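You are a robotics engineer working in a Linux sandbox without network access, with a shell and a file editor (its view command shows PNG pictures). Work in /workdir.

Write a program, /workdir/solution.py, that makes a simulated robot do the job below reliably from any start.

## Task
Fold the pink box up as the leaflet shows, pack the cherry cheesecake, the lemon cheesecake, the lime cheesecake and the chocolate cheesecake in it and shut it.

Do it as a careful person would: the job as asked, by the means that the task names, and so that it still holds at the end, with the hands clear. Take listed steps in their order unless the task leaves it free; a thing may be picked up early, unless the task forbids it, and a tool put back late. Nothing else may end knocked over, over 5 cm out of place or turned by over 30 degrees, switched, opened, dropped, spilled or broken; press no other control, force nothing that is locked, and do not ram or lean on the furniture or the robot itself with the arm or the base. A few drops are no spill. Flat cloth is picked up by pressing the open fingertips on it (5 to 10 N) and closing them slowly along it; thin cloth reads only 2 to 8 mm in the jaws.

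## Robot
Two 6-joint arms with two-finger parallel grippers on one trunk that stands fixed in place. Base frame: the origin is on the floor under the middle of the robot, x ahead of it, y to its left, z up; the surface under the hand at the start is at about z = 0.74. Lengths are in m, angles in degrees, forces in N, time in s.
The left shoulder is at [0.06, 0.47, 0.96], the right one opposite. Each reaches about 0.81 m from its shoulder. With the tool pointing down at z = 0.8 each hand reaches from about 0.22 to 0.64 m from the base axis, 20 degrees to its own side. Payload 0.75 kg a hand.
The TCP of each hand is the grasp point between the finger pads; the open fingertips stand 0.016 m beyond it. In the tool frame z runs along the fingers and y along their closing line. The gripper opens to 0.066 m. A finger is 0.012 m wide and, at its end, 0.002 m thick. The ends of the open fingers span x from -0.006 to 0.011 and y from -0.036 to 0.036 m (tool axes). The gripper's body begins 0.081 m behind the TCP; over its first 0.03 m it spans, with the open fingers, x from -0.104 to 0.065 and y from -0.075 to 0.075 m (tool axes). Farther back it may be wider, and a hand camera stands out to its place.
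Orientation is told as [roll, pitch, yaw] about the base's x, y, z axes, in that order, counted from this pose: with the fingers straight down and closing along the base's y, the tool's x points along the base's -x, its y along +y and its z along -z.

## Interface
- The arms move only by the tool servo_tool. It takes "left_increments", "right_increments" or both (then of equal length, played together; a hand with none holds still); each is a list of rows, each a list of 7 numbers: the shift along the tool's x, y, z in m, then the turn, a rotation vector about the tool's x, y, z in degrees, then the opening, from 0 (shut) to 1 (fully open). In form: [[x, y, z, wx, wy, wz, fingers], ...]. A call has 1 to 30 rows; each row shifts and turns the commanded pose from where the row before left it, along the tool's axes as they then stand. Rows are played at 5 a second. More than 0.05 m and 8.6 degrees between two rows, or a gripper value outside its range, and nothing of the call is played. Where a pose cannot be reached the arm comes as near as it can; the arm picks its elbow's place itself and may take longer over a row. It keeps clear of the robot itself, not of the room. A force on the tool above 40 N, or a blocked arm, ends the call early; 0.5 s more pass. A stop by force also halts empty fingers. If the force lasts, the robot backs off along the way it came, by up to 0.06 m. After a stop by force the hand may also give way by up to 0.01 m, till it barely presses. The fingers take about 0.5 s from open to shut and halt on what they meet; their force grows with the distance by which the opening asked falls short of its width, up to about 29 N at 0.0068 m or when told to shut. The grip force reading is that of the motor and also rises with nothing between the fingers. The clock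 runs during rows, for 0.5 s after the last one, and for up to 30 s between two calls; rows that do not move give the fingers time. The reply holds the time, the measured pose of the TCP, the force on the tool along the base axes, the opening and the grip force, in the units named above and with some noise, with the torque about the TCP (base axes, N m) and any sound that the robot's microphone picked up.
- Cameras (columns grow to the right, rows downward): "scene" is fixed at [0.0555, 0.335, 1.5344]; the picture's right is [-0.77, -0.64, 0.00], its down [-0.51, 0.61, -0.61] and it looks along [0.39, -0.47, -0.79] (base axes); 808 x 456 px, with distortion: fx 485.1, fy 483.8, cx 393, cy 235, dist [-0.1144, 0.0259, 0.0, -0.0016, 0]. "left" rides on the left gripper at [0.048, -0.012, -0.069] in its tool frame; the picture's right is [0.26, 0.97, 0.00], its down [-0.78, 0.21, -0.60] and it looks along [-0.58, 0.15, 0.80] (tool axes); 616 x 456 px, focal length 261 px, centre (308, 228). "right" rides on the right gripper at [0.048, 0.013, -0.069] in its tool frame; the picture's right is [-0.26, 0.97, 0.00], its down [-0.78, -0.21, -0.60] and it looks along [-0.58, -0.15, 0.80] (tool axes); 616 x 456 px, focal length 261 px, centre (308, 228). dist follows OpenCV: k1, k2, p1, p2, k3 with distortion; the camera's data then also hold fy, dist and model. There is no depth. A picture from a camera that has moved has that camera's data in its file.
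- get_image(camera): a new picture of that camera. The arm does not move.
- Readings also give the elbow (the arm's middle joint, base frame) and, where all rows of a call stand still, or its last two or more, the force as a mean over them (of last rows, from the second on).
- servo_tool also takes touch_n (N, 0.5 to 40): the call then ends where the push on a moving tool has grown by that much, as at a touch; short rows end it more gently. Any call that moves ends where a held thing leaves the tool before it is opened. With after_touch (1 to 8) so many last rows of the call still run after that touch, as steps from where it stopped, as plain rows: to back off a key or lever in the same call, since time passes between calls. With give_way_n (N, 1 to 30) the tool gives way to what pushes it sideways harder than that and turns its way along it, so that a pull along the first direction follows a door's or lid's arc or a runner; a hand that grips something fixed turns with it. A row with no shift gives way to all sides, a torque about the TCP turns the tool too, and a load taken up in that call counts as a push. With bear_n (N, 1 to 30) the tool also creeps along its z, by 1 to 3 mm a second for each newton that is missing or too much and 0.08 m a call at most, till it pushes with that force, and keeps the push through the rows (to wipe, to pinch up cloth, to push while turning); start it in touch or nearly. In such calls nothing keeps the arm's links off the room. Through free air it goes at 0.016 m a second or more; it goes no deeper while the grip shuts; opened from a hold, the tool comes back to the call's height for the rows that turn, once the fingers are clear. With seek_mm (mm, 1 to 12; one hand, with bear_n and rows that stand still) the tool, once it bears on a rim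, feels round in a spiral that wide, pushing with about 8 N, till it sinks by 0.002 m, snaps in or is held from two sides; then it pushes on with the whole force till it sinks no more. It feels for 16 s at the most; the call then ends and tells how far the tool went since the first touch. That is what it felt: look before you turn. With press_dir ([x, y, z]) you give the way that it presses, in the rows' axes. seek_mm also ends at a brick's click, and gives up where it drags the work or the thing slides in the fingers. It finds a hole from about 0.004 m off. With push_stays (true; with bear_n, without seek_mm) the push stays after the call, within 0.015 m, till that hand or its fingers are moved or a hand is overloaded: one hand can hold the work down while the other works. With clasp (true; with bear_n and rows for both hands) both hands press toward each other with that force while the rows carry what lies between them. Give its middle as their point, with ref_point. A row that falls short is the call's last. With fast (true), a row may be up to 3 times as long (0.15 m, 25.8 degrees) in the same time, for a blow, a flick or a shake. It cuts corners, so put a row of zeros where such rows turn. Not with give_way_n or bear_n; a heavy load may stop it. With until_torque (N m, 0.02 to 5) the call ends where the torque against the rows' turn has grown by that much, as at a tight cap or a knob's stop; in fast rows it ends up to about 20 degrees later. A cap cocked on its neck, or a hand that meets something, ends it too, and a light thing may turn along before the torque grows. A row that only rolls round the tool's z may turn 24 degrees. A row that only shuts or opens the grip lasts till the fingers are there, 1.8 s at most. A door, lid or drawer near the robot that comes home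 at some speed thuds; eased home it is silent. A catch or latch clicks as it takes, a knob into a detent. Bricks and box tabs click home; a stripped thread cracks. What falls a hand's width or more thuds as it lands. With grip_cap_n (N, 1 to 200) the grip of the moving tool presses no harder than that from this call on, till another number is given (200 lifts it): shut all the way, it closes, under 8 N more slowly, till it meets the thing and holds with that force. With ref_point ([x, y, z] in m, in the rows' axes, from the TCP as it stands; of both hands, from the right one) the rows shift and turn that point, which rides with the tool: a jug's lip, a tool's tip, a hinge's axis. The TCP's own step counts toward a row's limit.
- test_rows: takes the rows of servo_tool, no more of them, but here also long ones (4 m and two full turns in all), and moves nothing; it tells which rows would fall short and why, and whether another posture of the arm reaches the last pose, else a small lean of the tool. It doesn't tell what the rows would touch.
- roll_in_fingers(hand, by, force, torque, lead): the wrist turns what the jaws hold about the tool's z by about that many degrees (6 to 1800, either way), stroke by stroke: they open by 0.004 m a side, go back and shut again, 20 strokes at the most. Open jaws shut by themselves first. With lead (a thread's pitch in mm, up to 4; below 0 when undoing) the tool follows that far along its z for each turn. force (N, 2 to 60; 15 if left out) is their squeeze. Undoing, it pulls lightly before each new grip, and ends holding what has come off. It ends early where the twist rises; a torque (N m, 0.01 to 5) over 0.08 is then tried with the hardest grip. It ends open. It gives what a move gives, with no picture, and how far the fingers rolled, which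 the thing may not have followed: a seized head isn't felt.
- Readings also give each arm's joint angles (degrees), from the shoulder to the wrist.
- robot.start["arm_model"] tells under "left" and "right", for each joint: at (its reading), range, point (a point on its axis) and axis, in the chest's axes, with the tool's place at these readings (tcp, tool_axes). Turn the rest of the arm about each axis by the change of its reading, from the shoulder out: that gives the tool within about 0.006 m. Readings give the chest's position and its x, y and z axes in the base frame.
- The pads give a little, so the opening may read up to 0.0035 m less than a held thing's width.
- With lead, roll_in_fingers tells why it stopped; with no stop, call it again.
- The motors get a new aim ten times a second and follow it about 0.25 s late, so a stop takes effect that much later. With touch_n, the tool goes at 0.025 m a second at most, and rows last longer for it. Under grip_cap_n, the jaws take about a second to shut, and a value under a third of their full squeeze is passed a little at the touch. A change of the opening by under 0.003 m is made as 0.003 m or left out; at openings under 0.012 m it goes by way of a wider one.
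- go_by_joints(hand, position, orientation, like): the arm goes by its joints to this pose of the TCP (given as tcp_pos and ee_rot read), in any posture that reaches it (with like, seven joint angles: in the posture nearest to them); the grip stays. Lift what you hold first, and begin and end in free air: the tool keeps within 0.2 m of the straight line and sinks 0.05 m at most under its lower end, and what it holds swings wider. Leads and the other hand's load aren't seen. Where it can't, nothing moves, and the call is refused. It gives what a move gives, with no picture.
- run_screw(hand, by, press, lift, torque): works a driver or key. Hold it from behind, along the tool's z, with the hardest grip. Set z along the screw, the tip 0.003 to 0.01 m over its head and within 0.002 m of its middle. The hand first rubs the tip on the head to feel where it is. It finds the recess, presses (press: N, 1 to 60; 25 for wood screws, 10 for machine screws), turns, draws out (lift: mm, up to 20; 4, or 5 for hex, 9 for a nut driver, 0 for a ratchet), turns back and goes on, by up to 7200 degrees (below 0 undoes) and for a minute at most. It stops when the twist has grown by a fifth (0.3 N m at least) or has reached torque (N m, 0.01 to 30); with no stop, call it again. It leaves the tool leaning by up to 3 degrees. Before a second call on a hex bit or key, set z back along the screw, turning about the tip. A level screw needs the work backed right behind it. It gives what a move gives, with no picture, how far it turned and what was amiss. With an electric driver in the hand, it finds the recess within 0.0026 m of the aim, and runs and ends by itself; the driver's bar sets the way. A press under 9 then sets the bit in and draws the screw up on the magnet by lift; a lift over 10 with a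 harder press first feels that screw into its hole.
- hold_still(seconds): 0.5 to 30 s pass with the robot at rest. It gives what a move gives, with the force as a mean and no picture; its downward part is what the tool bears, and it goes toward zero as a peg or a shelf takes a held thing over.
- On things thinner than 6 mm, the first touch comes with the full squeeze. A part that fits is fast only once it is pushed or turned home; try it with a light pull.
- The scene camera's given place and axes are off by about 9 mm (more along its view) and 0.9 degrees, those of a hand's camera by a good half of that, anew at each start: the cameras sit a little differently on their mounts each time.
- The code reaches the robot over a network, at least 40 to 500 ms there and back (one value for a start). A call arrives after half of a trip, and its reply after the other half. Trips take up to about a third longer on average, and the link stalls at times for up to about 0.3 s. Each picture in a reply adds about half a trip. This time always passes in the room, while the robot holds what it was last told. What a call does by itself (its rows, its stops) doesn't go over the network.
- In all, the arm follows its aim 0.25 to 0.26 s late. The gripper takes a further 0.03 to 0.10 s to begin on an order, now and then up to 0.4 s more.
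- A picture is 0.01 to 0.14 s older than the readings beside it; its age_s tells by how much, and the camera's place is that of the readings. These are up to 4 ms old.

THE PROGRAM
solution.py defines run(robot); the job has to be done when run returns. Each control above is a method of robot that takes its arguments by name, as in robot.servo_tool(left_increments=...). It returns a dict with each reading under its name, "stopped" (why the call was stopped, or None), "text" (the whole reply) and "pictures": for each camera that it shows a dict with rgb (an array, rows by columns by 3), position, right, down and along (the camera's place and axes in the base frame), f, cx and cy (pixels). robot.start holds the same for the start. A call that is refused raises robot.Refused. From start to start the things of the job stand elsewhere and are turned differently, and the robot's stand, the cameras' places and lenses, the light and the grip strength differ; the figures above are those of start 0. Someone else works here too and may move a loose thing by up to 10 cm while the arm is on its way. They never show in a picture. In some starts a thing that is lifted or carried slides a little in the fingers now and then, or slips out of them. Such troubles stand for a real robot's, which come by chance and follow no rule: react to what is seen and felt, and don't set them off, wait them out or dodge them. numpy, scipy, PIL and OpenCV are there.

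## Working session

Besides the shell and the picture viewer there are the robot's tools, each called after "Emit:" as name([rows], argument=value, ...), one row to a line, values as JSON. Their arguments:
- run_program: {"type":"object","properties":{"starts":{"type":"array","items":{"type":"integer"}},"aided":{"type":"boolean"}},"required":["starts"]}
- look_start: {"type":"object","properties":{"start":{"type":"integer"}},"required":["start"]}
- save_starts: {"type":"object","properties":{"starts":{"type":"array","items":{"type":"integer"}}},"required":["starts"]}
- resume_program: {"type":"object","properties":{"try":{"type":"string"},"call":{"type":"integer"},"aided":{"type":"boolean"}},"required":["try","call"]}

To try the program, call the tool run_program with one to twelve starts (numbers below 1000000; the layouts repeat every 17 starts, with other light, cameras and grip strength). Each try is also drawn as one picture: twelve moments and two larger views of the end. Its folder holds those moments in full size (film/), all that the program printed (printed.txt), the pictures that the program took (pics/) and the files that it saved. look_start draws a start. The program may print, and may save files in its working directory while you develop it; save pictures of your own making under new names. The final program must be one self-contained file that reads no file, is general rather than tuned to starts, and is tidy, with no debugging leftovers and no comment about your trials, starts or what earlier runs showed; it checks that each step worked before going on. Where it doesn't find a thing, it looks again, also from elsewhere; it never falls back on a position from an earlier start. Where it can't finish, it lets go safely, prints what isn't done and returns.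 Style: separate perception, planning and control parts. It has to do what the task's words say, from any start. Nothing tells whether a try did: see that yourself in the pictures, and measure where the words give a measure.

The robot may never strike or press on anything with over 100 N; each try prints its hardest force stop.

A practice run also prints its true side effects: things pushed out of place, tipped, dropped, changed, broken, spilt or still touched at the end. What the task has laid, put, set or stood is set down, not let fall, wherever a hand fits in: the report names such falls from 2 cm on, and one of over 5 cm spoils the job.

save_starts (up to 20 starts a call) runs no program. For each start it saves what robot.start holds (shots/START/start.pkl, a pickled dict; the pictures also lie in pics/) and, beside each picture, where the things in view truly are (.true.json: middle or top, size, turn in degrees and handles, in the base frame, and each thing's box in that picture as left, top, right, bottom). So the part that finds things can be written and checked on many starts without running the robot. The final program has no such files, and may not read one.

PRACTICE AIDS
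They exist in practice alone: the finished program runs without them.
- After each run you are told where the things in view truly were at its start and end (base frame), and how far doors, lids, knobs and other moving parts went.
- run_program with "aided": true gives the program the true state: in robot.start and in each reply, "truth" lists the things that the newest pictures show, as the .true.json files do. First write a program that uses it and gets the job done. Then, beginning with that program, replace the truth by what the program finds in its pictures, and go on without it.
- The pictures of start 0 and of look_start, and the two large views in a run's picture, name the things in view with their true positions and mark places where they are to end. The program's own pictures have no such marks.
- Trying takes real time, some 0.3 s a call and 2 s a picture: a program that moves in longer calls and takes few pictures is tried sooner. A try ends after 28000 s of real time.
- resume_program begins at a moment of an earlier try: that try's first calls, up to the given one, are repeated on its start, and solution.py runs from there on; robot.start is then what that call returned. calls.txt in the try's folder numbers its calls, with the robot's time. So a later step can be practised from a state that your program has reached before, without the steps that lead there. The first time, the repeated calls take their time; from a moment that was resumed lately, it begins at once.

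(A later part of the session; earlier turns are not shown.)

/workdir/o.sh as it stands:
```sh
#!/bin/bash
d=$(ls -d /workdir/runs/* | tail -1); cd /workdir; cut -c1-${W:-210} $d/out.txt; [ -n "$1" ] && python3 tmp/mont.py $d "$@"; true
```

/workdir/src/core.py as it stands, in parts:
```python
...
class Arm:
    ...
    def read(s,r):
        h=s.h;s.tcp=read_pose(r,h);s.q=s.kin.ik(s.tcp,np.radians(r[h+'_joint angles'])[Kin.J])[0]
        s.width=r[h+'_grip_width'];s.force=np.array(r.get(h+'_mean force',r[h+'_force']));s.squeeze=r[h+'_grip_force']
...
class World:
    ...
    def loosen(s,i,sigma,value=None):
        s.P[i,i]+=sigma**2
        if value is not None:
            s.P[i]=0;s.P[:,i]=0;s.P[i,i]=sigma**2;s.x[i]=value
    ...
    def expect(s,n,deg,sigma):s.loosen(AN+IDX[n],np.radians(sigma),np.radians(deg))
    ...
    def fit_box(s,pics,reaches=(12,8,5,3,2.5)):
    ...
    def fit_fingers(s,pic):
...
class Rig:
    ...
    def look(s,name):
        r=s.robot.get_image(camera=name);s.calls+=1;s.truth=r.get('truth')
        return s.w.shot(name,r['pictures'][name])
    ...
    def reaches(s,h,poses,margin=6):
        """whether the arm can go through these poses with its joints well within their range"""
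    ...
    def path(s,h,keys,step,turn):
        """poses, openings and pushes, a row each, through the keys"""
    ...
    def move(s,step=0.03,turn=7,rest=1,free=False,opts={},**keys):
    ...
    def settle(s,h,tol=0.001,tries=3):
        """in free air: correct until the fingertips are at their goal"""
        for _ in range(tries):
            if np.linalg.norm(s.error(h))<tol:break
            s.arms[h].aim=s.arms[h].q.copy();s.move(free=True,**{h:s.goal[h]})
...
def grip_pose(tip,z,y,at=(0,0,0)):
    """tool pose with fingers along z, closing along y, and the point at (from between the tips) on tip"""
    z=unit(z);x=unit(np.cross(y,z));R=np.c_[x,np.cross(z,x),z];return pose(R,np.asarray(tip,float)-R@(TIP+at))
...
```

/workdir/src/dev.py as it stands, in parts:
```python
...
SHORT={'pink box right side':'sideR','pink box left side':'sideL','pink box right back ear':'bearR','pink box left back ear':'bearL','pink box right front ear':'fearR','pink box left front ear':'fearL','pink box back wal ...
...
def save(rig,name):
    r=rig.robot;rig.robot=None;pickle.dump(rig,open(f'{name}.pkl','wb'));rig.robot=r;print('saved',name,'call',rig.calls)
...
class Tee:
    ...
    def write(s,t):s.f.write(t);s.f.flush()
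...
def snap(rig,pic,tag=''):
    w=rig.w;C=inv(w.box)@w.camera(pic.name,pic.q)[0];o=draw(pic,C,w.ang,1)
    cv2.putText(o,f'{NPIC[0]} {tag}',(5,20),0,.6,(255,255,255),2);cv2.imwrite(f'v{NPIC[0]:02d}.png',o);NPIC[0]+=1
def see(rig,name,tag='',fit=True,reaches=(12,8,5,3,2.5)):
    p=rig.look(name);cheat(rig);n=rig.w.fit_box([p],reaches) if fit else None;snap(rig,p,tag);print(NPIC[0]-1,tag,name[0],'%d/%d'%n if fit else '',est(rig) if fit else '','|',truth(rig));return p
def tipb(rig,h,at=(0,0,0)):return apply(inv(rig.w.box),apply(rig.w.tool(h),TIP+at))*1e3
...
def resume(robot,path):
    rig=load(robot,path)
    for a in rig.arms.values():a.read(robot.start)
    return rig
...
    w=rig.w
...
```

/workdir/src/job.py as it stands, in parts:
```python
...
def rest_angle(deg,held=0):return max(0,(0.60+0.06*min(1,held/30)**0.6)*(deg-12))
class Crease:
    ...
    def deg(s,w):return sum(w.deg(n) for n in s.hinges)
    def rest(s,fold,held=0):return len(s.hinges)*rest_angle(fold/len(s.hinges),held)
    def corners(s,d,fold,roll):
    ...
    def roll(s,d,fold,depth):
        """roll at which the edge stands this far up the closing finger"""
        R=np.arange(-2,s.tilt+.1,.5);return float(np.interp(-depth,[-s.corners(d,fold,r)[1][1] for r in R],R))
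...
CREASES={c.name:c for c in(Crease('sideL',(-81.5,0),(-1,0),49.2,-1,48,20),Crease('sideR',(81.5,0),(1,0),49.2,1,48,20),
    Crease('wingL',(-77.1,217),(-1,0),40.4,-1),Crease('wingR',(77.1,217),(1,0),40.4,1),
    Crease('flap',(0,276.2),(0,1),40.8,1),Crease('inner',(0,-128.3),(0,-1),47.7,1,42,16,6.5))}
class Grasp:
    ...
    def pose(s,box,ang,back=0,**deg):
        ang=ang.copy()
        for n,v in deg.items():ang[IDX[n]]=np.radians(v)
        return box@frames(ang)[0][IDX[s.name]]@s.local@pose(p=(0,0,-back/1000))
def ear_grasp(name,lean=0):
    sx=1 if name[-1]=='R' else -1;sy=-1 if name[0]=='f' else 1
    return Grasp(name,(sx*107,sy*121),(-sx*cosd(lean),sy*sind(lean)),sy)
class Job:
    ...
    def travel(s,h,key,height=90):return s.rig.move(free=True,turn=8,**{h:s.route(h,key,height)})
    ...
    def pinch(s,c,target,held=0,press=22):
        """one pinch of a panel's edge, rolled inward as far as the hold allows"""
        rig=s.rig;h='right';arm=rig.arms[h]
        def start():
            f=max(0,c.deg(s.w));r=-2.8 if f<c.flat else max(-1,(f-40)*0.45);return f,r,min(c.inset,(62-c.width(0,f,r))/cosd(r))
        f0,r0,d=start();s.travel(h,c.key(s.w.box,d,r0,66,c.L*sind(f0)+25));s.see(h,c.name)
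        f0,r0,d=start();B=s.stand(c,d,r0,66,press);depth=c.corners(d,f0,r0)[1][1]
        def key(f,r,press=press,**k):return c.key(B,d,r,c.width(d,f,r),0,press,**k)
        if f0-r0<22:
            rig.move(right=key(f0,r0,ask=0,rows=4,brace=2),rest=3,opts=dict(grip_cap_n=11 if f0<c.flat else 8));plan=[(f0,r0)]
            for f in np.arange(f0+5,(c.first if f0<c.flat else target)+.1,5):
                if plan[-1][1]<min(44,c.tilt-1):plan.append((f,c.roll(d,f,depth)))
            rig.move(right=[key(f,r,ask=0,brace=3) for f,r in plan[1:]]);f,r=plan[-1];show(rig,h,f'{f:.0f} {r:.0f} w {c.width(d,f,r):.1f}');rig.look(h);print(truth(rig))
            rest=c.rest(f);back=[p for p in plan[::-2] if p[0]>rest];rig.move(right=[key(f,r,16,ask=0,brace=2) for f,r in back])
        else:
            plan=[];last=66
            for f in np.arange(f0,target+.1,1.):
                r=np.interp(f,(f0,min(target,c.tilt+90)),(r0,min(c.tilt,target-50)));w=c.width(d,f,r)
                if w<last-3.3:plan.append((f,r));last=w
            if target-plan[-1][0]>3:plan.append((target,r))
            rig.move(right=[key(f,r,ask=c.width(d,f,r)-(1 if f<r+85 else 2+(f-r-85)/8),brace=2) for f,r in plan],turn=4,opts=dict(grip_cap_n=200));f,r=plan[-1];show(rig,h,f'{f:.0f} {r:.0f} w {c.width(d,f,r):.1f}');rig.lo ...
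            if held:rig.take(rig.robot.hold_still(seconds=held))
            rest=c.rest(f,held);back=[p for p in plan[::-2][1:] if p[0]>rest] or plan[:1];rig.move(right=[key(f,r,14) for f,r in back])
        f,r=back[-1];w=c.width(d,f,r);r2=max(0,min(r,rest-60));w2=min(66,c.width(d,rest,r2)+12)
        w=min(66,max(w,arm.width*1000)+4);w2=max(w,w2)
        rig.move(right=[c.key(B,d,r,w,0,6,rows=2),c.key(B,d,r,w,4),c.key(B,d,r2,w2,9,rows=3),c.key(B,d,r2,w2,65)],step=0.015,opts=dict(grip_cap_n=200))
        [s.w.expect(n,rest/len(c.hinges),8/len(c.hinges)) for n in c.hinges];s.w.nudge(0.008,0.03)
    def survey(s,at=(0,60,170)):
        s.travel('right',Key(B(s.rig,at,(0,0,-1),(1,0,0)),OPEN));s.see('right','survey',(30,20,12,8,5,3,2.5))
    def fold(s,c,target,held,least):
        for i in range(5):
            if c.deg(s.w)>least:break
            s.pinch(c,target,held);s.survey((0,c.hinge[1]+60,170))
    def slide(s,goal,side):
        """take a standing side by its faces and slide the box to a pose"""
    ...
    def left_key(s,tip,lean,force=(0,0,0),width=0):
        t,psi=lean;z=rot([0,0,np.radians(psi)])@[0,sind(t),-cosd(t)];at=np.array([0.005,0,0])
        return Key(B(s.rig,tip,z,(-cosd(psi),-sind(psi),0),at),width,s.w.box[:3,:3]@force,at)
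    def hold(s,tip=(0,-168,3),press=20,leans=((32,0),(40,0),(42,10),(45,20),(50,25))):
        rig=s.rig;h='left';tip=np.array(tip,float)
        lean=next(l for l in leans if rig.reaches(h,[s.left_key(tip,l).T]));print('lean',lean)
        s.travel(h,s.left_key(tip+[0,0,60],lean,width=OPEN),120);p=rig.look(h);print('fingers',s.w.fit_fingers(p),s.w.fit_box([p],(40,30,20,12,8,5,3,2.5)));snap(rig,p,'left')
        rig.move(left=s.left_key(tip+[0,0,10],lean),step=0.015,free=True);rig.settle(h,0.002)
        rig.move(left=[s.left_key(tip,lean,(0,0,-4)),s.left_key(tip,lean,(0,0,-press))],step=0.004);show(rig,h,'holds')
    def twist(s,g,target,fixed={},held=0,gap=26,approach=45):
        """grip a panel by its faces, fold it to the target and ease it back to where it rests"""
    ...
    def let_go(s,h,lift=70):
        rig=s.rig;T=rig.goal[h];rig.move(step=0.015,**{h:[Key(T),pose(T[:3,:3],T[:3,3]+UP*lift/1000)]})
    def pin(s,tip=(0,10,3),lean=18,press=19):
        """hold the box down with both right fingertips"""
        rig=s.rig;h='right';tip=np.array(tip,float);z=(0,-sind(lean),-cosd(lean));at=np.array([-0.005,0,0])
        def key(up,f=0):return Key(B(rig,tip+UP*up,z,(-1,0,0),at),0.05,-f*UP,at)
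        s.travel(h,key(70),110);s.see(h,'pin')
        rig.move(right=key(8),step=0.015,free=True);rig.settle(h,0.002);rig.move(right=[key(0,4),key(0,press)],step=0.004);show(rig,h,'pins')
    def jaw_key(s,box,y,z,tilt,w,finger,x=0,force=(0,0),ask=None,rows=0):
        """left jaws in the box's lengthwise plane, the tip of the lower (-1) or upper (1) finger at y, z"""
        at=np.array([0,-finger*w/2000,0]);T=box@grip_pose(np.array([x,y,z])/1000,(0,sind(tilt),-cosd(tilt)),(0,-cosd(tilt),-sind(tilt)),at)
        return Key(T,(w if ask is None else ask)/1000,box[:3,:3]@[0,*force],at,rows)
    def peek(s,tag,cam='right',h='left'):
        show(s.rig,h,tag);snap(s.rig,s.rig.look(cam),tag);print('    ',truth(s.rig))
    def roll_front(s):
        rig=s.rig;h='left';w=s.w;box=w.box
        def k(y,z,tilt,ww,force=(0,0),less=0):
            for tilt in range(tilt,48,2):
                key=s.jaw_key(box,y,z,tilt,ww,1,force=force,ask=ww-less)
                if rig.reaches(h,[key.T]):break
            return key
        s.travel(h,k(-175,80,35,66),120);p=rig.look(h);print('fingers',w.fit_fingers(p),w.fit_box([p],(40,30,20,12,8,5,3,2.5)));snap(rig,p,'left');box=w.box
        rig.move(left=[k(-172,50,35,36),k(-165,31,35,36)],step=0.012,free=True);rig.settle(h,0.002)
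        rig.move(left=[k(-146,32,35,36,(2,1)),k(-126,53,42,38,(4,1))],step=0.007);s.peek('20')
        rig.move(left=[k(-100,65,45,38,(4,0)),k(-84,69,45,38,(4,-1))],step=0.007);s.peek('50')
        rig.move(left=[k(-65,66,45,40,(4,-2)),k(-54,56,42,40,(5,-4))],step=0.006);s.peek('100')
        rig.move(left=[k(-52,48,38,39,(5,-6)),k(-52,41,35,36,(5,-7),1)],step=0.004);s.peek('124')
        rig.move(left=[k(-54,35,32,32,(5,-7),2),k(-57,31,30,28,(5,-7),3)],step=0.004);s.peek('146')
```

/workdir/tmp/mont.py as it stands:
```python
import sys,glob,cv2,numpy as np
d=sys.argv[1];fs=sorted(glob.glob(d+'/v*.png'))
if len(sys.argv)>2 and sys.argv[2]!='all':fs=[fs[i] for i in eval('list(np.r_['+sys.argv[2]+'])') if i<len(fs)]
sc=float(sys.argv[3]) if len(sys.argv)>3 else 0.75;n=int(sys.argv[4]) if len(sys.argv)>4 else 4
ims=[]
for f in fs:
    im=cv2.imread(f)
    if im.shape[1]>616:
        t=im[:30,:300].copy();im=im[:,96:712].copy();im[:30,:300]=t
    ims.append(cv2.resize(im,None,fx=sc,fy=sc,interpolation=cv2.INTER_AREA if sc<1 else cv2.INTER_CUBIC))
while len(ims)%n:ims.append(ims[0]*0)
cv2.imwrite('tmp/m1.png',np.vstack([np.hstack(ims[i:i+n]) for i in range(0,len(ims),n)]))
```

Emit:
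resume_program(try="025_start4", call=166, aided=true)

```text
start 4: the program ran to its end; ended at 403 s after 51 calls; force stops 0; side effects: cake box is still touched; picture: runs/027_start4/film.png
truly, at the start (base frame, m): pink box middle [0.416, -0.178, 0.741], turned -168.0 degrees; cherry cheesecake middle [0.618, 0.057, 0.762], turned 82.0 degrees; pink box inside top [0.417, -0.18, 0.743], turned -168.0 degrees; lemon cheesecake middle [0.539, 0.069, 0.762], turned 132.0 degrees; lime cheesecake middle [0.459, 0.08, 0.762], turned -178.0 degrees; chocolate cheesecake middle [0.38, 0.091, 0.762], turned -128.0 degrees; pink box right side middle [0.313, -0.2, 0.741], turned to -0.0 degrees (shut 90.0, open 0.0); pink box inner wall middle [0.383, -0.022, 0.741], turned to 0.0 degrees (shut 90.0, open 0.0); pink box right back ear middle [0.334, -0.301, 0.741], turned to 0.0 degrees (shut 90.0, open 0.0); cake board middle [0.499, 0.074, 0.745], turned 82.0 degrees; pink box back wall middle [0.438, -0.279, 0.741], turned to -0.0 degrees (shut 90.0, open 0.0); pink box wall top middle [0.389, -0.049, 0.741], turned to -0.0 degrees (shut 90.0, open 0.0); pink box right front ear middle [0.291, -0.097, 0.741], turned to -0.0 degrees (shut 90.0, open 0.0); pink box front wall middle [0.395, -0.076, 0.741], turned to -0.0 degrees (shut 90.0, open 0.0); pink box left side middle [0.52, -0.156, 0.741], turned to -0.0 degrees (shut 90.0, open 0.0); pink box right lid wing middle [0.365, -0.399, 0.741], turned to 0.0 degrees (shut 90.0, open 0.0)
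truly, at the end (base frame, m): pink box middle [0.364, -0.224, 0.741], turned 179.0 degrees; cherry cheesecake middle [0.618, 0.057, 0.762], turned 82.0 degrees; pink box inside top [0.364, -0.226, 0.743], turned 179.0 degrees; lemon cheesecake middle [0.539, 0.069, 0.762], turned 132.0 degrees; lime cheesecake middle [0.459, 0.08, 0.762], turned -178.0 degrees; chocolate cheesecake middle [0.38, 0.091, 0.762], turned -128.0 degrees; pink box front wall middle [0.365, -0.12, 0.742], turned to 0.1 degrees (shut 90.0, open 0.0); pink box wall top middle [0.366, -0.092, 0.742], turned to -0.3 degrees (shut 90.0, open 0.0); pink box right front ear middle [0.306, -0.14, 0.772], turned to 75.1 degrees (shut 90.0, open 0.0); pink box inner wall middle [0.366, -0.069, 0.755], turned to 34.9 degrees (shut 90.0, open 0.0); pink box left front ear middle [0.422, -0.14, 0.769], turned to 72.7 degrees (shut 90.0, open 0.0); pink box left side middle [0.449, -0.225, 0.766], turned to 82.8 degrees (shut 90.0, open 0.0); pink box right side middle [0.277, -0.223, 0.766], turned to 77.3 degrees (shut 90.0, open 0.0); pink box left back ear middle [0.421, -0.307, 0.769], turned to 76.6 degrees (shut 90.0, open 0.0); pink box right back ear middle [0.302, -0.305, 0.771], turned to 77.4 degrees (shut 90.0, open 0.0); pink box back wall middle [0.363, -0.328, 0.741], turned to 0.1 degrees (shut 90.0, open 0.0)
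truly, parts that move: pink box right side turns from 90 (shut) to 0 (open) degrees: -0 at the start, -0 to 77.4 on the way, 77.3 at the end; pink box inner wall turns from 90 (shut) to 0 (open) degrees: 0 at the start, 0 to 67.6 on the way, 34.9 at the end; pink box right back ear turns from 90 (shut) to 0 (open) degrees: 0 at the start, 0 to 78 on the way, 77.4 at the end; pink box back wall turns from 90 (shut) to 0 (open) degrees: -0 at the start, -0.1 to 0.1 on the way, 0.1 at the end; pink box wall top turns from 90 (shut) to 0 (open) degrees: -0 at the start, -0.4 to 12.4 on the way, -0.3 at the end; pink box right front ear turns from 90 (shut) to 0 (open) degrees: -0 at the start, -0 to 75.7 on the way, 75.1 at the end; pink box front wall turns from 90 (shut) to 0 (open) degrees: -0 at the start, -0.2 to 0.1 on the way, 0.1 at the end; pink box left side turns from 90 (shut) to 0 (open) degrees: -0 at the start, -0 to 82.8 on the way, 82.8 at the end
```

```bash
cd /workdir; ./o.sh all 0.6 5
```

```text
0 inner r 53/63 E(368 -194 177) sR77 sL84 bR84 bL84 fR77 fL79 | T(367 -195 178) sR77 sL83 bR78 bL77 fR76 fL73
  40 30 w 59.3 r tip [2 -145 16] err [1 2 -4] F [-5 -7 13] w 49.1 sq 11
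T(367 -200 179) sR77 sL83 bR78 bL77 fR76 fL73 T12 I22
1 survey r 149/152 E(366 -204 178) sR77 sL84 bR84 bL84 fR78 fL79 T4 I4 | T(365 -205 178) sR77 sL83 bR78 bL77 fR76 fL73 I8
2 inner r 59/65 E(366 -206 178) sR77 sL84 bR84 bL84 fR77 fL79 T3 I5 | T(365 -205 178) sR77 sL83 bR78 bL77 fR76 fL73 I8
  137 42 w 11.7 r tip [-3 -134 23] err [-3 -12 14] F [-5 -17 30] w 52.5 sq 7
T(365 -207 179) sR77 sL83 bR78 bL77 fR76 fL73 I68
3 survey r 67/150 E(364 -199 179) sR77 sL84 bR84 bL84 fR77 fL79 T44 I43 | T(364 -224 179) sR77 sL83 bR77 bL77 fR75 fL73 I35
4 pin r 33/101 E(364 -198 178) sR77 sL84 bR84 bL84 fR77 fL79 T44 I43 | T(364 -224 179) sR77 sL83 bR77 bL77 fR75 fL73 I35
  pins r tip [-1 6 5] err [-1 1 0] F [-0 2 19] w 49.7 sq 0
saved pin call 202
fingers 0.7894736842105263 (30, 56)
  20 l tip [2 -136 45] err [2 4 5] F [-0 -0 -2] w 38.5 sq 0
     T(364 -224 179) sR77 sL83 bR77 bL77 fR75 fL73 I35
  50 l tip [5 -95 56] err [5 3 0] F [3 -5 1] w 38.5 sq 0
     T(364 -224 179) sR77 sL83 bR77 bL77 fR75 fL73 I35
  100 l tip [8 -68 37] err [8 1 -6] F [5 -7 2] w 38.5 sq 0
     T(364 -224 179) sR77 sL83 bR77 bL77 fR75 fL73 I35
  124 l tip [9 -69 17] err [9 -3 -14] F [6 -8 2] w 34.5 sq 0
     T(364 -224 179) sR77 sL83 bR77 bL77 fR75 fL73 I35
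  146 l tip [8 -71 11] err [8 -2 -13] F [7 -10 3] w 24.4 sq 0
     T(364 -224 179) sR77 sL83 bR77 bL77 fR75 fL73 I35
saved roll call 215
```

```bash
cd /workdir; python3 - <<'E'
s=open('src/job.py').read()
s=s.replace("if plan[-1][1]<44:","if plan[-1][1]<min(44,c.tilt-1):")
open('src/job.py','w').write(s)
s=open('src/dev.py').read()
s=s.replace("    p=rig.look(name);n=rig.w.fit_box","    p=rig.look(name);cheat(rig);n=rig.w.fit_box")
s+='''def cheat(rig):
    w=rig.w
    for t in rig.truth or []:
        if t['name'] in SHORT and abs(w.deg(SHORT[t['name']])-t['now'])>1:w.expect(SHORT[t['name']],t['now'],0.7)
        if t['name']=='pink box' and np.linalg.norm(np.array(t['centre'][:2])-w.x[BX:BX+2])>0.011:
            print('  cheat pose');w.loosen(BX,.01,t['centre'][0]);w.loosen(BX+1,.01,t['centre'][1]);w.loosen(BX+3,.05,np.radians(t['yaw']%360))
'''
open('src/dev.py','w').write(s)
E
sed -n 1,22p runs/027_start4/calls.txt | tail -2; cat > solution.py <<'E'
import sys;sys.path.insert(0,'/workdir/src')
from job import *
def run(robot):
    rig=resume(robot,'/workdir/runs/025_start4/a.pkl');w=rig.w;j=Job(rig);h='right'
    j.fold(CREASES['inner'],140,15,52);j.pin();save(rig,'pin')
    j.roll_front();save(rig,'roll');snap(rig,rig.look('left'));snap(rig,rig.look('scene'))
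E
```

```text
21 30.0 s servo_tool
22 30.9 s servo_tool
```

Emit:
resume_program(try="025_start4", call=166, aided=true)

```text
start 4: the program ran to its end; ended at 478 s after 77 calls; force stops 0; side effects: cake box is still touched; cake box inner is still touched; picture: runs/028_start4/film.png
truly, at the start (base frame, m): pink box middle [0.416, -0.178, 0.741], turned -168.0 degrees; cherry cheesecake middle [0.618, 0.057, 0.762], turned 82.0 degrees; pink box inside top [0.417, -0.18, 0.743], turned -168.0 degrees; lemon cheesecake middle [0.539, 0.069, 0.762], turned 132.0 degrees; lime cheesecake middle [0.459, 0.08, 0.762], turned -178.0 degrees; chocolate cheesecake middle [0.38, 0.091, 0.762], turned -128.0 degrees; pink box right side middle [0.313, -0.2, 0.741], turned to -0.0 degrees (shut 90.0, open 0.0); pink box inner wall middle [0.383, -0.022, 0.741], turned to 0.0 degrees (shut 90.0, open 0.0); pink box right back ear middle [0.334, -0.301, 0.741], turned to 0.0 degrees (shut 90.0, open 0.0); cake board middle [0.499, 0.074, 0.745], turned 82.0 degrees; pink box back wall middle [0.438, -0.279, 0.741], turned to -0.0 degrees (shut 90.0, open 0.0); pink box wall top middle [0.389, -0.049, 0.741], turned to -0.0 degrees (shut 90.0, open 0.0); pink box right front ear middle [0.291, -0.097, 0.741], turned to -0.0 degrees (shut 90.0, open 0.0); pink box front wall middle [0.395, -0.076, 0.741], turned to -0.0 degrees (shut 90.0, open 0.0); pink box left side middle [0.52, -0.156, 0.741], turned to -0.0 degrees (shut 90.0, open 0.0); pink box right lid wing middle [0.365, -0.399, 0.741], turned to 0.0 degrees (shut 90.0, open 0.0)
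truly, at the end (base frame, m): pink box middle [0.36, -0.249, 0.741], turned -180.0 degrees; cherry cheesecake middle [0.618, 0.057, 0.762], turned 82.0 degrees; pink box inside top [0.36, -0.251, 0.743], turned -180.0 degrees; lemon cheesecake middle [0.539, 0.069, 0.762], turned 132.0 degrees; lime cheesecake middle [0.459, 0.08, 0.762], turned -178.0 degrees; chocolate cheesecake middle [0.38, 0.091, 0.762], turned -128.0 degrees; pink box front wall middle [0.359, -0.145, 0.741], turned to -0.1 degrees (shut 90.0, open 0.0); pink box inner wall middle [0.359, -0.138, 0.749], turned to 155.0 degrees (shut 90.0, open 0.0); pink box right front ear middle [0.3, -0.168, 0.772], turned to 79.5 degrees (shut 90.0, open 0.0); pink box left front ear middle [0.416, -0.168, 0.77], turned to 80.5 degrees (shut 90.0, open 0.0); pink box wall top middle [0.359, -0.117, 0.742], turned to 10.2 degrees (shut 90.0, open 0.0); pink box right side middle [0.273, -0.249, 0.765], turned to 76.7 degrees (shut 90.0, open 0.0); pink box left side middle [0.445, -0.249, 0.766], turned to 82.5 degrees (shut 90.0, open 0.0); pink box right back ear middle [0.299, -0.331, 0.771], turned to 76.9 degrees (shut 90.0, open 0.0); pink box back wall middle [0.36, -0.353, 0.741], turned to 0.1 degrees (shut 90.0, open 0.0); pink box left back ear middle [0.418, -0.331, 0.769], turned to 76.1 degrees (shut 90.0, open 0.0)
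truly, parts that move: pink box right side turns from 90 (shut) to 0 (open) degrees: -0 at the start, -0 to 77.4 on the way, 76.7 at the end; pink box inner wall turns from 90 (shut) to 0 (open) degrees: 0 at the start, 0 to 155 on the way, 155 at the end; pink box right back ear turns from 90 (shut) to 0 (open) degrees: 0 at the start, 0 to 78 on the way, 76.9 at the end; pink box back wall turns from 90 (shut) to 0 (open) degrees: -0 at the start, -0.1 to 0.1 on the way, 0.1 at the end; pink box wall top turns from 90 (shut) to 0 (open) degrees: -0 at the start, -0.6 to 12.8 on the way, 10.2 at the end; pink box right front ear turns from 90 (shut) to 0 (open) degrees: -0 at the start, -0 to 79.7 on the way, 79.5 at the end; pink box front wall turns from 90 (shut) to 0 (open) degrees: -0 at the start, -0.4 to 5.7 on the way, -0.1 at the end; pink box left side turns from 90 (shut) to 0 (open) degrees: -0 at the start, -0 to 82.8 on the way, 82.5 at the end
```

```bash
cd /workdir; ./o.sh all 0.6 5
```

```text
0 inner r 48/63 E(369 -194 177) sR77 sL83 bR78 bL77 fR76 fL73 | T(367 -195 178) sR77 sL83 bR78 bL77 fR76 fL73
  40 30 w 59.3 r tip [1 -145 17] err [1 2 -4] F [-3 -9 15] w 49.1 sq 11
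T(366 -200 179) sR77 sL83 bR78 bL77 fR76 fL73 T13 I21
  cheat pose
1 survey r 147/151 E(364 -209 178) sR77 sL83 bR78 bL77 fR76 fL73 I7 | T(365 -208 178) sR77 sL83 bR78 bL77 fR76 fL73 I7
2 inner r 52/66 E(366 -209 178) sR77 sL83 bR78 bL77 fR76 fL73 I7 | T(365 -208 178) sR77 sL83 bR78 bL77 fR76 fL73 I7
  62 42 w 56.1 r tip [-2 -137 23] err [-2 2 -1] F [-4 -7 20] w 54.3 sq 6
T(365 -209 179) sR77 sL83 bR78 bL77 fR76 fL73 T9 I57
3 survey r 148/152 E(364 -217 179) sR77 sL83 bR78 bL77 fR76 fL73 I27 | T(364 -217 179) sR77 sL83 bR78 bL77 fR75 fL73 I27
4 inner r 64/73 E(365 -218 178) sR77 sL83 bR78 bL77 fR76 fL73 I27 | T(364 -217 179) sR77 sL83 bR78 bL77 fR75 fL73 I27
  137 42 w 16.3 r tip [0 -125 24] err [-0 -7 14] F [5 -2 35] w 27.0 sq 22
T(363 -238 180) sR77 sL83 bR77 bL76 fR75 fL72 I78
  cheat pose
5 survey r 144/147 E(360 -244 180) sR77 sL83 bR77 bL77 fR76 fL73 I42 | T(362 -244 180) sR77 sL83 bR77 bL76 fR75 fL72 I42
6 inner r 59/73 E(362 -244 179) sR77 sL83 bR77 bL77 fR76 fL73 I42 | T(362 -244 180) sR77 sL83 bR77 bL76 fR75 fL72 I42
  140 42 w 16.3 r tip [-2 -117 9] err [-1 2 -1] F [-3 -7 18] w 12.0 sq 0
T(361 -245 180) sR77 sL83 bR77 bL76 fR75 fL74 T12 I132
7 survey r 136/149 E(359 -249 180) sR77 sL83 bR77 bL77 fR76 fL73 T3 I82 | T(360 -249 180) sR77 sL83 bR77 bL76 fR76 fL73 T3 I82
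8 pin r 71/86 E(358 -252 180) sR77 sL83 bR77 bL77 fR76 fL73 T3 I82 | T(360 -249 180) sR77 sL83 bR77 bL76 fR76 fL73 T3 I82
  pins r tip [1 6 4] err [1 0 -0] F [1 2 25] w 49.5 sq 0
saved pin call 227
fingers 0.7105263157894737 (64, 77)
  20 l tip [2 -135 48] err [2 5 8] F [0 -1 -1] w 38.5 sq 0
     T(360 -249 180) sR77 sL83 bR77 bL76 fR76 fL73 T3 I82
  50 l tip [3 -96 54] err [3 1 -2] F [5 -10 3] w 38.7 sq 1
     T(360 -249 180) sR77 sL83 bR77 bL76 fR76 fL73 F6 T7 I121
  100 l tip [4 -66 41] err [4 2 -0] F [-1 -1 3] w 41.0 sq 0
     T(360 -249 180) sR77 sL83 bR77 bL76 fR76 fL75 T7 I140
  124 l tip [4 -62 27] err [4 3 -1] F [-6 8 5] w 33.7 sq 0
     T(360 -249 180) sR77 sL83 bR77 bL76 fR80 fL80 T7 I155
  146 l tip [5 -63 20] err [5 3 -0] F [-10 16 3] w 22.4 sq 0
     T(360 -249 180) sR77 sL82 bR77 bL76 fR80 fL80 T10 I155
saved roll call 241
```

```bash
cd /workdir; python3 - <<'E'
s=open('src/job.py').read()
s=s.replace("def rest(s,fold,held=0):return len(s.hinges)*rest_angle(fold/len(s.hinges),held)","def rest(s,fold,held=0):return rest_angle(fold-10*(s.lip>0),held)")
s=s.replace("[s.w.expect(n,rest/len(c.hinges),8/len(c.hinges)) for n in c.hinges];","s.w.expect(c.name,rest,8);")
a=s.index("    def roll_front(");s=s[:a]
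s+='''    def raise_front(s):
        rig=s.rig;h='left';w=s.w;k=lambda y,z,**o:s.jaw_key(box,y,z,32,56,-1,**o);box=w.box
        s.travel(h,k(-195,50),110);p=rig.look(h);print('fingers',w.fit_fingers(p),w.fit_box([p],(40,30,20,12,8,5,3,2.5)));snap(rig,p,'left');box=w.box
        rig.move(left=k(-190,6),step=0.015,free=True);rig.settle(h,0.002)
        rig.move(left=[k(-165,5,force=(1,0)),k(-130,7,force=(2,0)),k(-104,26,force=(3,1)),k(-85,40,force=(3,0))],step=0.007);s.peek('up')
        rig.move(left=[k(-100,36),k(-125,42),k(-165,80),k(-210,75)],step=0.012);s.peek('off')
        w.expect('front',42,6)
    def roll_front(s):
        rig=s.rig;h='left';w=s.w;box=w.box
        def k(y,z,tilt,ww,force=(0,0),less=0):
            for tilt in range(tilt,48,2):
                key=s.jaw_key(box,y,z,tilt,ww,1,force=force,ask=ww-less)
                if rig.reaches(h,[key.T]):break
            return key
        rig.move(left=[k(-160,70,45,46),k(-142,72,45,46)],step=0.012,free=True)
        rig.move(left=[k(-108,85,45,46,(1,0)),k(-76,86,45,46,(2,-1)),k(-56,75,45,46,(2,-2))],step=0.007);s.peek('70')
        rig.move(left=[k(-50,59,42,44,(3,-3))],step=0.005);s.peek('95')
        rig.move(left=[k(-51,48,38,40,(3,-5)),k(-52,41,35,36,(3,-6),1)],step=0.004);s.peek('124')
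        rig.move(left=[k(-54,35,32,32,(3,-6),2),k(-57,31,30,28,(3,-6),3)],step=0.004);s.peek('146')
'''
open('src/job.py','w').write(s)
E
cat > solution.py <<'E'
import sys;sys.path.insert(0,'/workdir/src')
from job import *
def run(robot):
    rig=resume(robot,'/workdir/runs/022_start4/sideR.pkl');w=rig.w;j=Job(rig);h='right'
    for n,t in(('sideL',146),('sideR',152)):j.pinch(CREASES[n],t,10);j.survey()
    j.slide(np.array([0.365,-0.175,np.pi]),'sideL');j.survey();j.hold((55,-168,3),14);save(rig,'hold')
    for n in('fearL','bearL','bearR','fearR'):
        if n=='bearR':j.let_go('left',20);j.hold((-55,-168,3),14)
        j.twist(ear_grasp(n,20 if n[0]=='f' else 10),158,{'side'+n[-1]:88},4)
    j.let_go('left',30);j.travel('left',j.left_key((0,-260,150),(30,0),width=OPEN),120);j.survey();save(rig,'ears')
    j.fold(CREASES['inner'],140,0,18);j.pin();save(rig,'pin')
    j.raise_front();save(rig,'front');j.roll_front();save(rig,'roll');snap(rig,rig.look('left'));snap(rig,rig.look('scene'))
E
```

```text
(no output)
```

Emit:
resume_program(try="022_start4", call=92, aided=true)

```text
start 4: the program ran to its end; ended at 488 s after 164 calls; force stops 0; side effects: cake box is still touched; cake box front is still touched; cake box inner is still touched; picture: runs/029_start4/film.png
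truly, at the start (base frame, m): pink box middle [0.416, -0.178, 0.741], turned -168.0 degrees; cherry cheesecake middle [0.618, 0.057, 0.762], turned 82.0 degrees; pink box inside top [0.417, -0.18, 0.743], turned -168.0 degrees; lemon cheesecake middle [0.539, 0.069, 0.762], turned 132.0 degrees; lime cheesecake middle [0.459, 0.08, 0.762], turned -178.0 degrees; chocolate cheesecake middle [0.38, 0.091, 0.762], turned -128.0 degrees; pink box right side middle [0.313, -0.2, 0.741], turned to -0.0 degrees (shut 90.0, open 0.0); pink box inner wall middle [0.383, -0.022, 0.741], turned to 0.0 degrees (shut 90.0, open 0.0); pink box right back ear middle [0.334, -0.301, 0.741], turned to 0.0 degrees (shut 90.0, open 0.0); cake board middle [0.499, 0.074, 0.745], turned 82.0 degrees; pink box back wall middle [0.438, -0.279, 0.741], turned to -0.0 degrees (shut 90.0, open 0.0); pink box wall top middle [0.389, -0.049, 0.741], turned to -0.0 degrees (shut 90.0, open 0.0); pink box right front ear middle [0.291, -0.097, 0.741], turned to -0.0 degrees (shut 90.0, open 0.0); pink box front wall middle [0.395, -0.076, 0.741], turned to -0.0 degrees (shut 90.0, open 0.0); pink box left side middle [0.52, -0.156, 0.741], turned to -0.0 degrees (shut 90.0, open 0.0); pink box right lid wing middle [0.365, -0.399, 0.741], turned to 0.0 degrees (shut 90.0, open 0.0)
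truly, at the end (base frame, m): pink box middle [0.373, -0.194, 0.741], turned -178.0 degrees; cherry cheesecake middle [0.618, 0.057, 0.762], turned 82.0 degrees; pink box inside top [0.373, -0.196, 0.743], turned -178.0 degrees; lemon cheesecake middle [0.539, 0.069, 0.762], turned 132.0 degrees; lime cheesecake middle [0.459, 0.08, 0.762], turned -178.0 degrees; chocolate cheesecake middle [0.38, 0.091, 0.762], turned -128.0 degrees; pink box wall top middle [0.37, -0.117, 0.794], turned to 17.3 degrees (shut 90.0, open 0.0); pink box inner wall middle [0.371, -0.142, 0.792], turned to 81.7 degrees (shut 90.0, open 0.0); pink box front wall middle [0.37, -0.116, 0.766], turned to 91.6 degrees (shut 90.0, open 0.0); pink box left front ear middle [0.427, -0.12, 0.77], turned to 98.4 degrees (shut 90.0, open 0.0); pink box right front ear middle [0.314, -0.125, 0.77], turned to 99.5 degrees (shut 90.0, open 0.0); pink box right side middle [0.288, -0.197, 0.766], turned to 81.1 degrees (shut 90.0, open 0.0); pink box right back ear middle [0.318, -0.272, 0.77], turned to 89.2 degrees (shut 90.0, open 0.0); pink box left side middle [0.459, -0.191, 0.766], turned to 80.8 degrees (shut 90.0, open 0.0); pink box left back ear middle [0.434, -0.268, 0.77], turned to 88.2 degrees (shut 90.0, open 0.0); pink box back wall middle [0.377, -0.298, 0.741], turned to 0.2 degrees (shut 90.0, open 0.0)
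truly, parts that move: pink box right side turns from 90 (shut) to 0 (open) degrees: -0 at the start, -0 to 140.8 on the way, 81.1 at the end; pink box inner wall turns from 90 (shut) to 0 (open) degrees: 0 at the start, 0 to 81.7 on the way, 81.7 at the end; pink box right back ear turns from 90 (shut) to 0 (open) degrees: 0 at the start, -0.8 to 154.6 on the way, 89.2 at the end; pink box back wall turns from 90 (shut) to 0 (open) degrees: -0 at the start, -1.5 to 0.3 on the way, 0.2 at the end; pink box wall top turns from 90 (shut) to 0 (open) degrees: -0 at the start, -0.4 to 32.2 on the way, 17.3 at the end; pink box right front ear turns from 90 (shut) to 0 (open) degrees: -0 at the start, -10.7 to 152 on the way, 99.5 at the end; pink box front wall turns from 90 (shut) to 0 (open) degrees: -0 at the start, -2.4 to 92.2 on the way, 91.6 at the end; pink box left side turns from 90 (shut) to 0 (open) degrees: -0 at the start, -0 to 141.3 on the way, 80.8 at the end
```

```bash
cd /workdir; ./o.sh all 0.6 5 | grep -v -E "^  (60|110|grip) " | sed 's/E(.*) .*| //'
```

```text
0 sideL r 73/89 T(426 -194 180) sR77 sL82
  146 48 w 10.8 r tip [-68 3 8] err [-2 4 -1] F [-6 -1 20] w 9.4 sq 9
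T(425 -195 180) sR77 sL140 bL-8 fL-8
1 survey r 175/201 T(417 -195 181) sR76 sL84
2 sideR r 95/112 T(417 -195 181) sR76 sL84
  ! 228.3 ['stopped in row 13 (right hand): the held thing left the tool; the commanded pose is now the measured one']
  151 48 w 9.3 r tip [72 -1 10] err [0 0 0] F [-1 0 9] w 4.2 sq 6
T(414 -194 181) sR141 sL84 fR-10
  cheat pose
3 survey r 187/199 T(428 -195 180) sR80 sL84
4 grip r 59/84 T(428 -195 180) sR80 sL84
5 survey r 178/193 T(373 -179 181) sR80 sL84
lean (32, 0)
fingers 0.7894736842105263 (186, 269)
  holds l tip [54 -165 7] err [-1 -1 1] F [2 -3 15] w 0.0 sq 15
saved hold call 137
7 fearL r 75/141 T(373 -179 181) sR80 sL84
T(369 -181 180) sR80 sL88 fL61
T(371 -180 180 tilt 1) sR80 sL88 fL109 F-2
  158 r tip [-62 -43 31] err [3 -9 3] F [-7 -12 -3] w 4.9 sq 22
T(379 -177 183 tilt 7) sR80 sL86 fL140 F2 T2 I2
11 bearL r 55/91 T(373 -180 181) sL82 fL82
T(373 -180 181) sL89 bL60
T(372 -181 181) sR80 sL89 bL110 fL82
  158 r tip [-67 41 29] err [-2 7 1] F [7 11 14] w 2.7 sq 22
T(373 -180 181) sR80 sL84 bL152 fL82
lean (32, 0)
fingers 0.9605263157894737 (107, 148)
  holds l tip [-57 -163 7] err [-2 1 2] F [1 -2 15] w 0.0 sq 17
16 bearR r 86/103 T(375 -180 181) sR80 fL82
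T(374 -180 181) sR87 bR60 bL89 fL82
T(374 -180 181) sR88 sL85 bR110 bL89 fL82
  158 r tip [61 35 28] err [-4 1 0] F [-3 5 9] w 2.2 sq 22
T(374 -180 181) sR86 bR154 bL89 fL82
20 fearR r 64/75 T(373 -180 181) sR81 sL85 bL89 fL82
T(374 -180 181) sR88 sL85 bL89 fR60 fL82
T(374 -180 181) sR88 sL85 bR90 bL89 fR110 fL82
  158 r tip [64 -34 28] err [-2 0 1] F [-0 5 5] w 2.9 sq 22
T(371 -179 180) sR84 sL85 bR90 fR152 fL82
24 survey r 165/184 T(371 -179 180) sR81 sL85 bR90 bL89 fR88 fL82
saved ears call 201
25 inner r 69/78 T(371 -179 180) sR81 sL85 bL89 fR88 fL82
  40 30 w 59.3 r tip [3 -139 6] err [2 9 -14] F [-0 1 3] w 3.0 sq 1
T(370 -170 181) sR81 sL84 bL88 fR88 fL81 I4
26 survey r 147/152 T(372 -184 182) sR81 sL84 bL88 fR88 fL81 I4
27 inner r 69/75 T(372 -184 182) sR81 sL84 bL88 fR88 fL81 I4
T(372 -185 182) sR81 sL84 bL88 fR88 fL81 T16 I42
28 survey r 145/156 T(372 -194 182) sR81 sL84 bL88 fR88 fL78 T3 I18
29 pin r 101/115 T(372 -194 182) sR81 sL84 bR89 bL88 fR88 fL78 T3 I18
  pins r tip [-0 3 5] err [-0 -2 1] F [4 5 23] w 49.3 sq 0
saved pin call 238
fingers 0.7105263157894737 (74, 82)
  up l tip [-3 -65 50] err [-3 -4 -5] F [5 -14 0] w 56.3 sq 2
     T(373 -193 182) sR81 sL80 bR89 bL88 fR88 fL86 F75 T4 I19
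  off l tip [-2 -187 92] err [-2 -0 2] F [-5 6 -2] w 55.5 sq 0
     T(373 -193 182) sR81 sL80 bR89 bL88 fR88 fL82 F35 T4 I18
saved front call 245
  70 l tip [1 -72 59] err [1 -0 0] F [4 -8 5] w 45.8 sq 0
     T(373 -193 182) sR80 sL79 bR89 bL88 fR95 fL94 F91 T16 I36
  95 l tip [0 -64 48] err [0 3 4] F [2 -6 7] w 43.6 sq 2
     T(373 -193 182) sR80 sL79 bR89 bL88 fR102 fL101 F92 T32 I46
  124 l tip [-0 -63 46] err [-0 3 15] F [10 -20 19] w 37.4 sq 9
     T(373 -194 182) sR80 sL80 bR89 bL88 fR102 fL101 F92 T26 I66
  146 l tip [-1 -64 46] err [-1 5 22] F [10 -23 22] w 33.5 sq 18
     T(373 -194 182) sR81 sL81 bR89 bL88 fR100 fL99 F92 T18 I81
saved roll call 254
```

```bash
cd /workdir; python3 - <<'E'
s=open('src/job.py').read()
a=s.index("        rig.move(left=[k(-160,70,45,46)");s=s[:a]
s+='''        rig.move(left=[k(-160,70,45,50),k(-145,72,45,50)],step=0.012,free=True)
        rig.move(left=[k(-108,87,45,50,(1,0)),k(-72,90,45,50,(2,-1)),k(-50,78,45,56,(2,-2)),k(-47,65,45,56,(1,-3))],step=0.007,rest=10);s.peek('peck')
        rig.move(left=[k(-52,78,45,56),k(-75,90,45,56),k(-100,90,45,56)],step=0.01);s.peek('back')
        rig.move(left=[k(-80,84,45,54,(1,-1)),k(-62,73,45,54,(1,-2)),k(-58,60,45,54,(0,-3))],step=0.006);s.peek('level')
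        rig.move(left=[k(-58,49,40,46,(0,-5)),k(-59,40,36,40,(0,-6))],step=0.004);s.peek('-35')
        rig.move(left=[k(-58,35,32,32,(0,-6),2),k(-58,30,30,26,(0,-6),3)],step=0.004);s.peek('146')
'''
open('src/job.py','w').write(s)
E
cat > solution.py <<'E'
import sys;sys.path.insert(0,'/workdir/src')
from job import *
def run(robot):
    rig=resume(robot,'/workdir/runs/029_start4/front.pkl');w=rig.w;j=Job(rig);h='right'
    j.roll_front();save(rig,'roll');snap(rig,rig.look('left'));snap(rig,rig.look('scene'))
E
```

```text
(no output)
```

Emit:
resume_program(try="029_start4", call=245, aided=true)

```text
start 4: the program ran to its end; ended at 493 s after 13 calls; force stops 0; side effects: cake box is still touched; cake box front is still touched; cake box inner is still touched; picture: runs/030_start4/film.png
truly, at the start (base frame, m): pink box middle [0.416, -0.178, 0.741], turned -168.0 degrees; cherry cheesecake middle [0.618, 0.057, 0.762], turned 82.0 degrees; pink box inside top [0.417, -0.18, 0.743], turned -168.0 degrees; lemon cheesecake middle [0.539, 0.069, 0.762], turned 132.0 degrees; lime cheesecake middle [0.459, 0.08, 0.762], turned -178.0 degrees; chocolate cheesecake middle [0.38, 0.091, 0.762], turned -128.0 degrees; pink box right side middle [0.313, -0.2, 0.741], turned to -0.0 degrees (shut 90.0, open 0.0); pink box inner wall middle [0.383, -0.022, 0.741], turned to 0.0 degrees (shut 90.0, open 0.0); pink box right back ear middle [0.334, -0.301, 0.741], turned to 0.0 degrees (shut 90.0, open 0.0); cake board middle [0.499, 0.074, 0.745], turned 82.0 degrees; pink box back wall middle [0.438, -0.279, 0.741], turned to -0.0 degrees (shut 90.0, open 0.0); pink box wall top middle [0.389, -0.049, 0.741], turned to -0.0 degrees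 (shut 90.0, open 0.0); pink box right front ear middle [0.291, -0.097, 0.741], turned to -0.0 degrees (shut 90.0, open 0.0); pink box front wall middle [0.395, -0.076, 0.741], turned to -0.0 degrees (shut 90.0, open 0.0); pink box left side middle [0.52, -0.156, 0.741], turned to -0.0 degrees (shut 90.0, open 0.0); pink box right lid wing middle [0.365, -0.399, 0.741], turned to 0.0 degrees (shut 90.0, open 0.0)
truly, at the end (base frame, m): pink box middle [0.373, -0.193, 0.741], turned -178.0 degrees; cherry cheesecake middle [0.618, 0.057, 0.762], turned 82.0 degrees; pink box inside top [0.373, -0.194, 0.743], turned -178.0 degrees; lemon cheesecake middle [0.539, 0.069, 0.762], turned 132.0 degrees; lime cheesecake middle [0.459, 0.08, 0.762], turned -178.0 degrees; chocolate cheesecake middle [0.38, 0.091, 0.762], turned -128.0 degrees; pink box wall top middle [0.37, -0.116, 0.794], turned to 25.0 degrees (shut 90.0, open 0.0); pink box front wall middle [0.37, -0.114, 0.766], turned to 90.5 degrees (shut 90.0, open 0.0); pink box inner wall middle [0.37, -0.132, 0.778], turned to 116.0 degrees (shut 90.0, open 0.0); pink box right side middle [0.289, -0.196, 0.766], turned to 85.1 degrees (shut 90.0, open 0.0); pink box right back ear middle [0.32, -0.271, 0.768], turned to 89.2 degrees (shut 90.0, open 0.0); pink box left side middle [0.456, -0.189, 0.766], turned to 85.1 degrees (shut 90.0, open 0.0); pink box left back ear middle [0.432, -0.267, 0.768], turned to 88.2 degrees (shut 90.0, open 0.0); pink box back wall middle [0.377, -0.296, 0.741], turned to 0.1 degrees (shut 90.0, open 0.0); pink box lid middle [0.381, -0.395, 0.742], turned to -0.2 degrees (shut 90.0, open 0.0); pink box right lid wing middle [0.286, -0.402, 0.742], turned to 0.4 degrees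 (shut 90.0, open 0.0)
truly, parts that move: pink box right side turns from 90 (shut) to 0 (open) degrees: -0 at the start, -0 to 140.8 on the way, 85.1 at the end; pink box inner wall turns from 90 (shut) to 0 (open) degrees: 0 at the start, 0 to 116 on the way, 116 at the end; pink box right back ear turns from 90 (shut) to 0 (open) degrees: 0 at the start, -10.8 to 154.6 on the way, 89.2 at the end; pink box back wall turns from 90 (shut) to 0 (open) degrees: -0 at the start, -1.5 to 0.3 on the way, 0.1 at the end; pink box wall top turns from 90 (shut) to 0 (open) degrees: -0 at the start, -0.4 to 25 on the way, 25 at the end; pink box right front ear turns from 90 (shut) to 0 (open) degrees: -0 at the start, -10.7 to 152 on the way, 90.9 at the end; pink box front wall turns from 90 (shut) to 0 (open) degrees: -0 at the start, -2.4 to 91.2 on the way, 90.5 at the end; pink box left side turns from 90 (shut) to 0 (open) degrees: -0 at the start, -0 to 141.3 on the way, 85.1 at the end
```

```bash
cd /workdir; ./o.sh all 0.6 4
```

```text
  peck l tip [0 -65 47] err [0 2 1] F [3 -4 6] w 56.9 sq 1
     T(373 -193 182) sR80 sL79 bR89 bL88 fR95 fL94 F91 T21 I54
  back l tip [-3 -119 71] err [-3 0 1] F [-5 6 -3] w 56.4 sq 0
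     T(373 -193 182) sR80 sL79 bR89 bL88 fR88 fL82 F62 T10 I30
  level l tip [-1 -75 43] err [-1 2 2] F [3 -4 7] w 54.3 sq 2
     T(373 -193 182) sR80 sL79 bR89 bL88 fR89 fL88 F86 T21 I66
  -35 l tip [-1 -75 29] err [-1 0 0] F [2 -3 7] w 42.0 sq 3
     T(373 -193 182) sR84 sL84 bR89 bL88 fR90 fL90 F89 T20 I114
  146 l tip [-1 -69 31] err [-1 -0 7] F [8 -16 16] w 25.7 sq 10
     T(373 -193 182) sR85 sL85 bR89 bL88 fR91 fL91 F90 T25 I116
saved roll call 256
```

```bash
cd /workdir; cat >> src/job.py <<'E'
    def wall_key(s,box,z,tilt,width,x=0,y=-75.75,rows=0,force=(0,0)):
        T=box@grip_pose(np.array([x,y,z])/1000,(0,sind(tilt),-cosd(tilt)),(0,-cosd(tilt),-sind(tilt)));return Key(T,width/1000,box[:3,:3]@[0,*force],rows=rows)
    def close_front(s):
        rig=s.rig;h='left';w=s.w;box=w.box
        s.let_go('right',90);s.peek('free')
        new=box@pose(p=(0,-0.075,0));mid=box@pose(p=(0,-0.04,0))
        rig.move(left=[s.wall_key(mid,27,18,17,y=-72),s.wall_key(new,26,6,10,y=-74)],step=0.008,turn=3,opts=dict(grip_cap_n=200));w.x[BX:BX+2]=new[:2,3];s.peek('drawn')
        rig.move(left=s.wall_key(new,26,3,0,rows=3));s.peek('squeezed')
        rig.move(left=[s.wall_key(new,26,3,rig.arms[h].width*1e3+6,rows=2),s.wall_key(new,12,3,rig.arms[h].width*1e3+9,rows=3)],step=0.005);s.peek('deeper')
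        rig.move(left=s.wall_key(new,12,3,0,rows=4));s.peek('squeezed')
        rig.move(left=[s.wall_key(new,12,3,30,rows=3),s.wall_key(new,90,10,30)],step=0.012);s.peek('off')
E
cat > solution.py <<'E'
import sys;sys.path.insert(0,'/workdir/src')
from job import *
def run(robot):
    rig=resume(robot,'/workdir/runs/030_start4/roll.pkl');w=rig.w;j=Job(rig);h='right'
    j.close_front();save(rig,'closed');snap(rig,rig.look('left'));snap(rig,rig.look('scene'))
E
```

```text
(no output)
```

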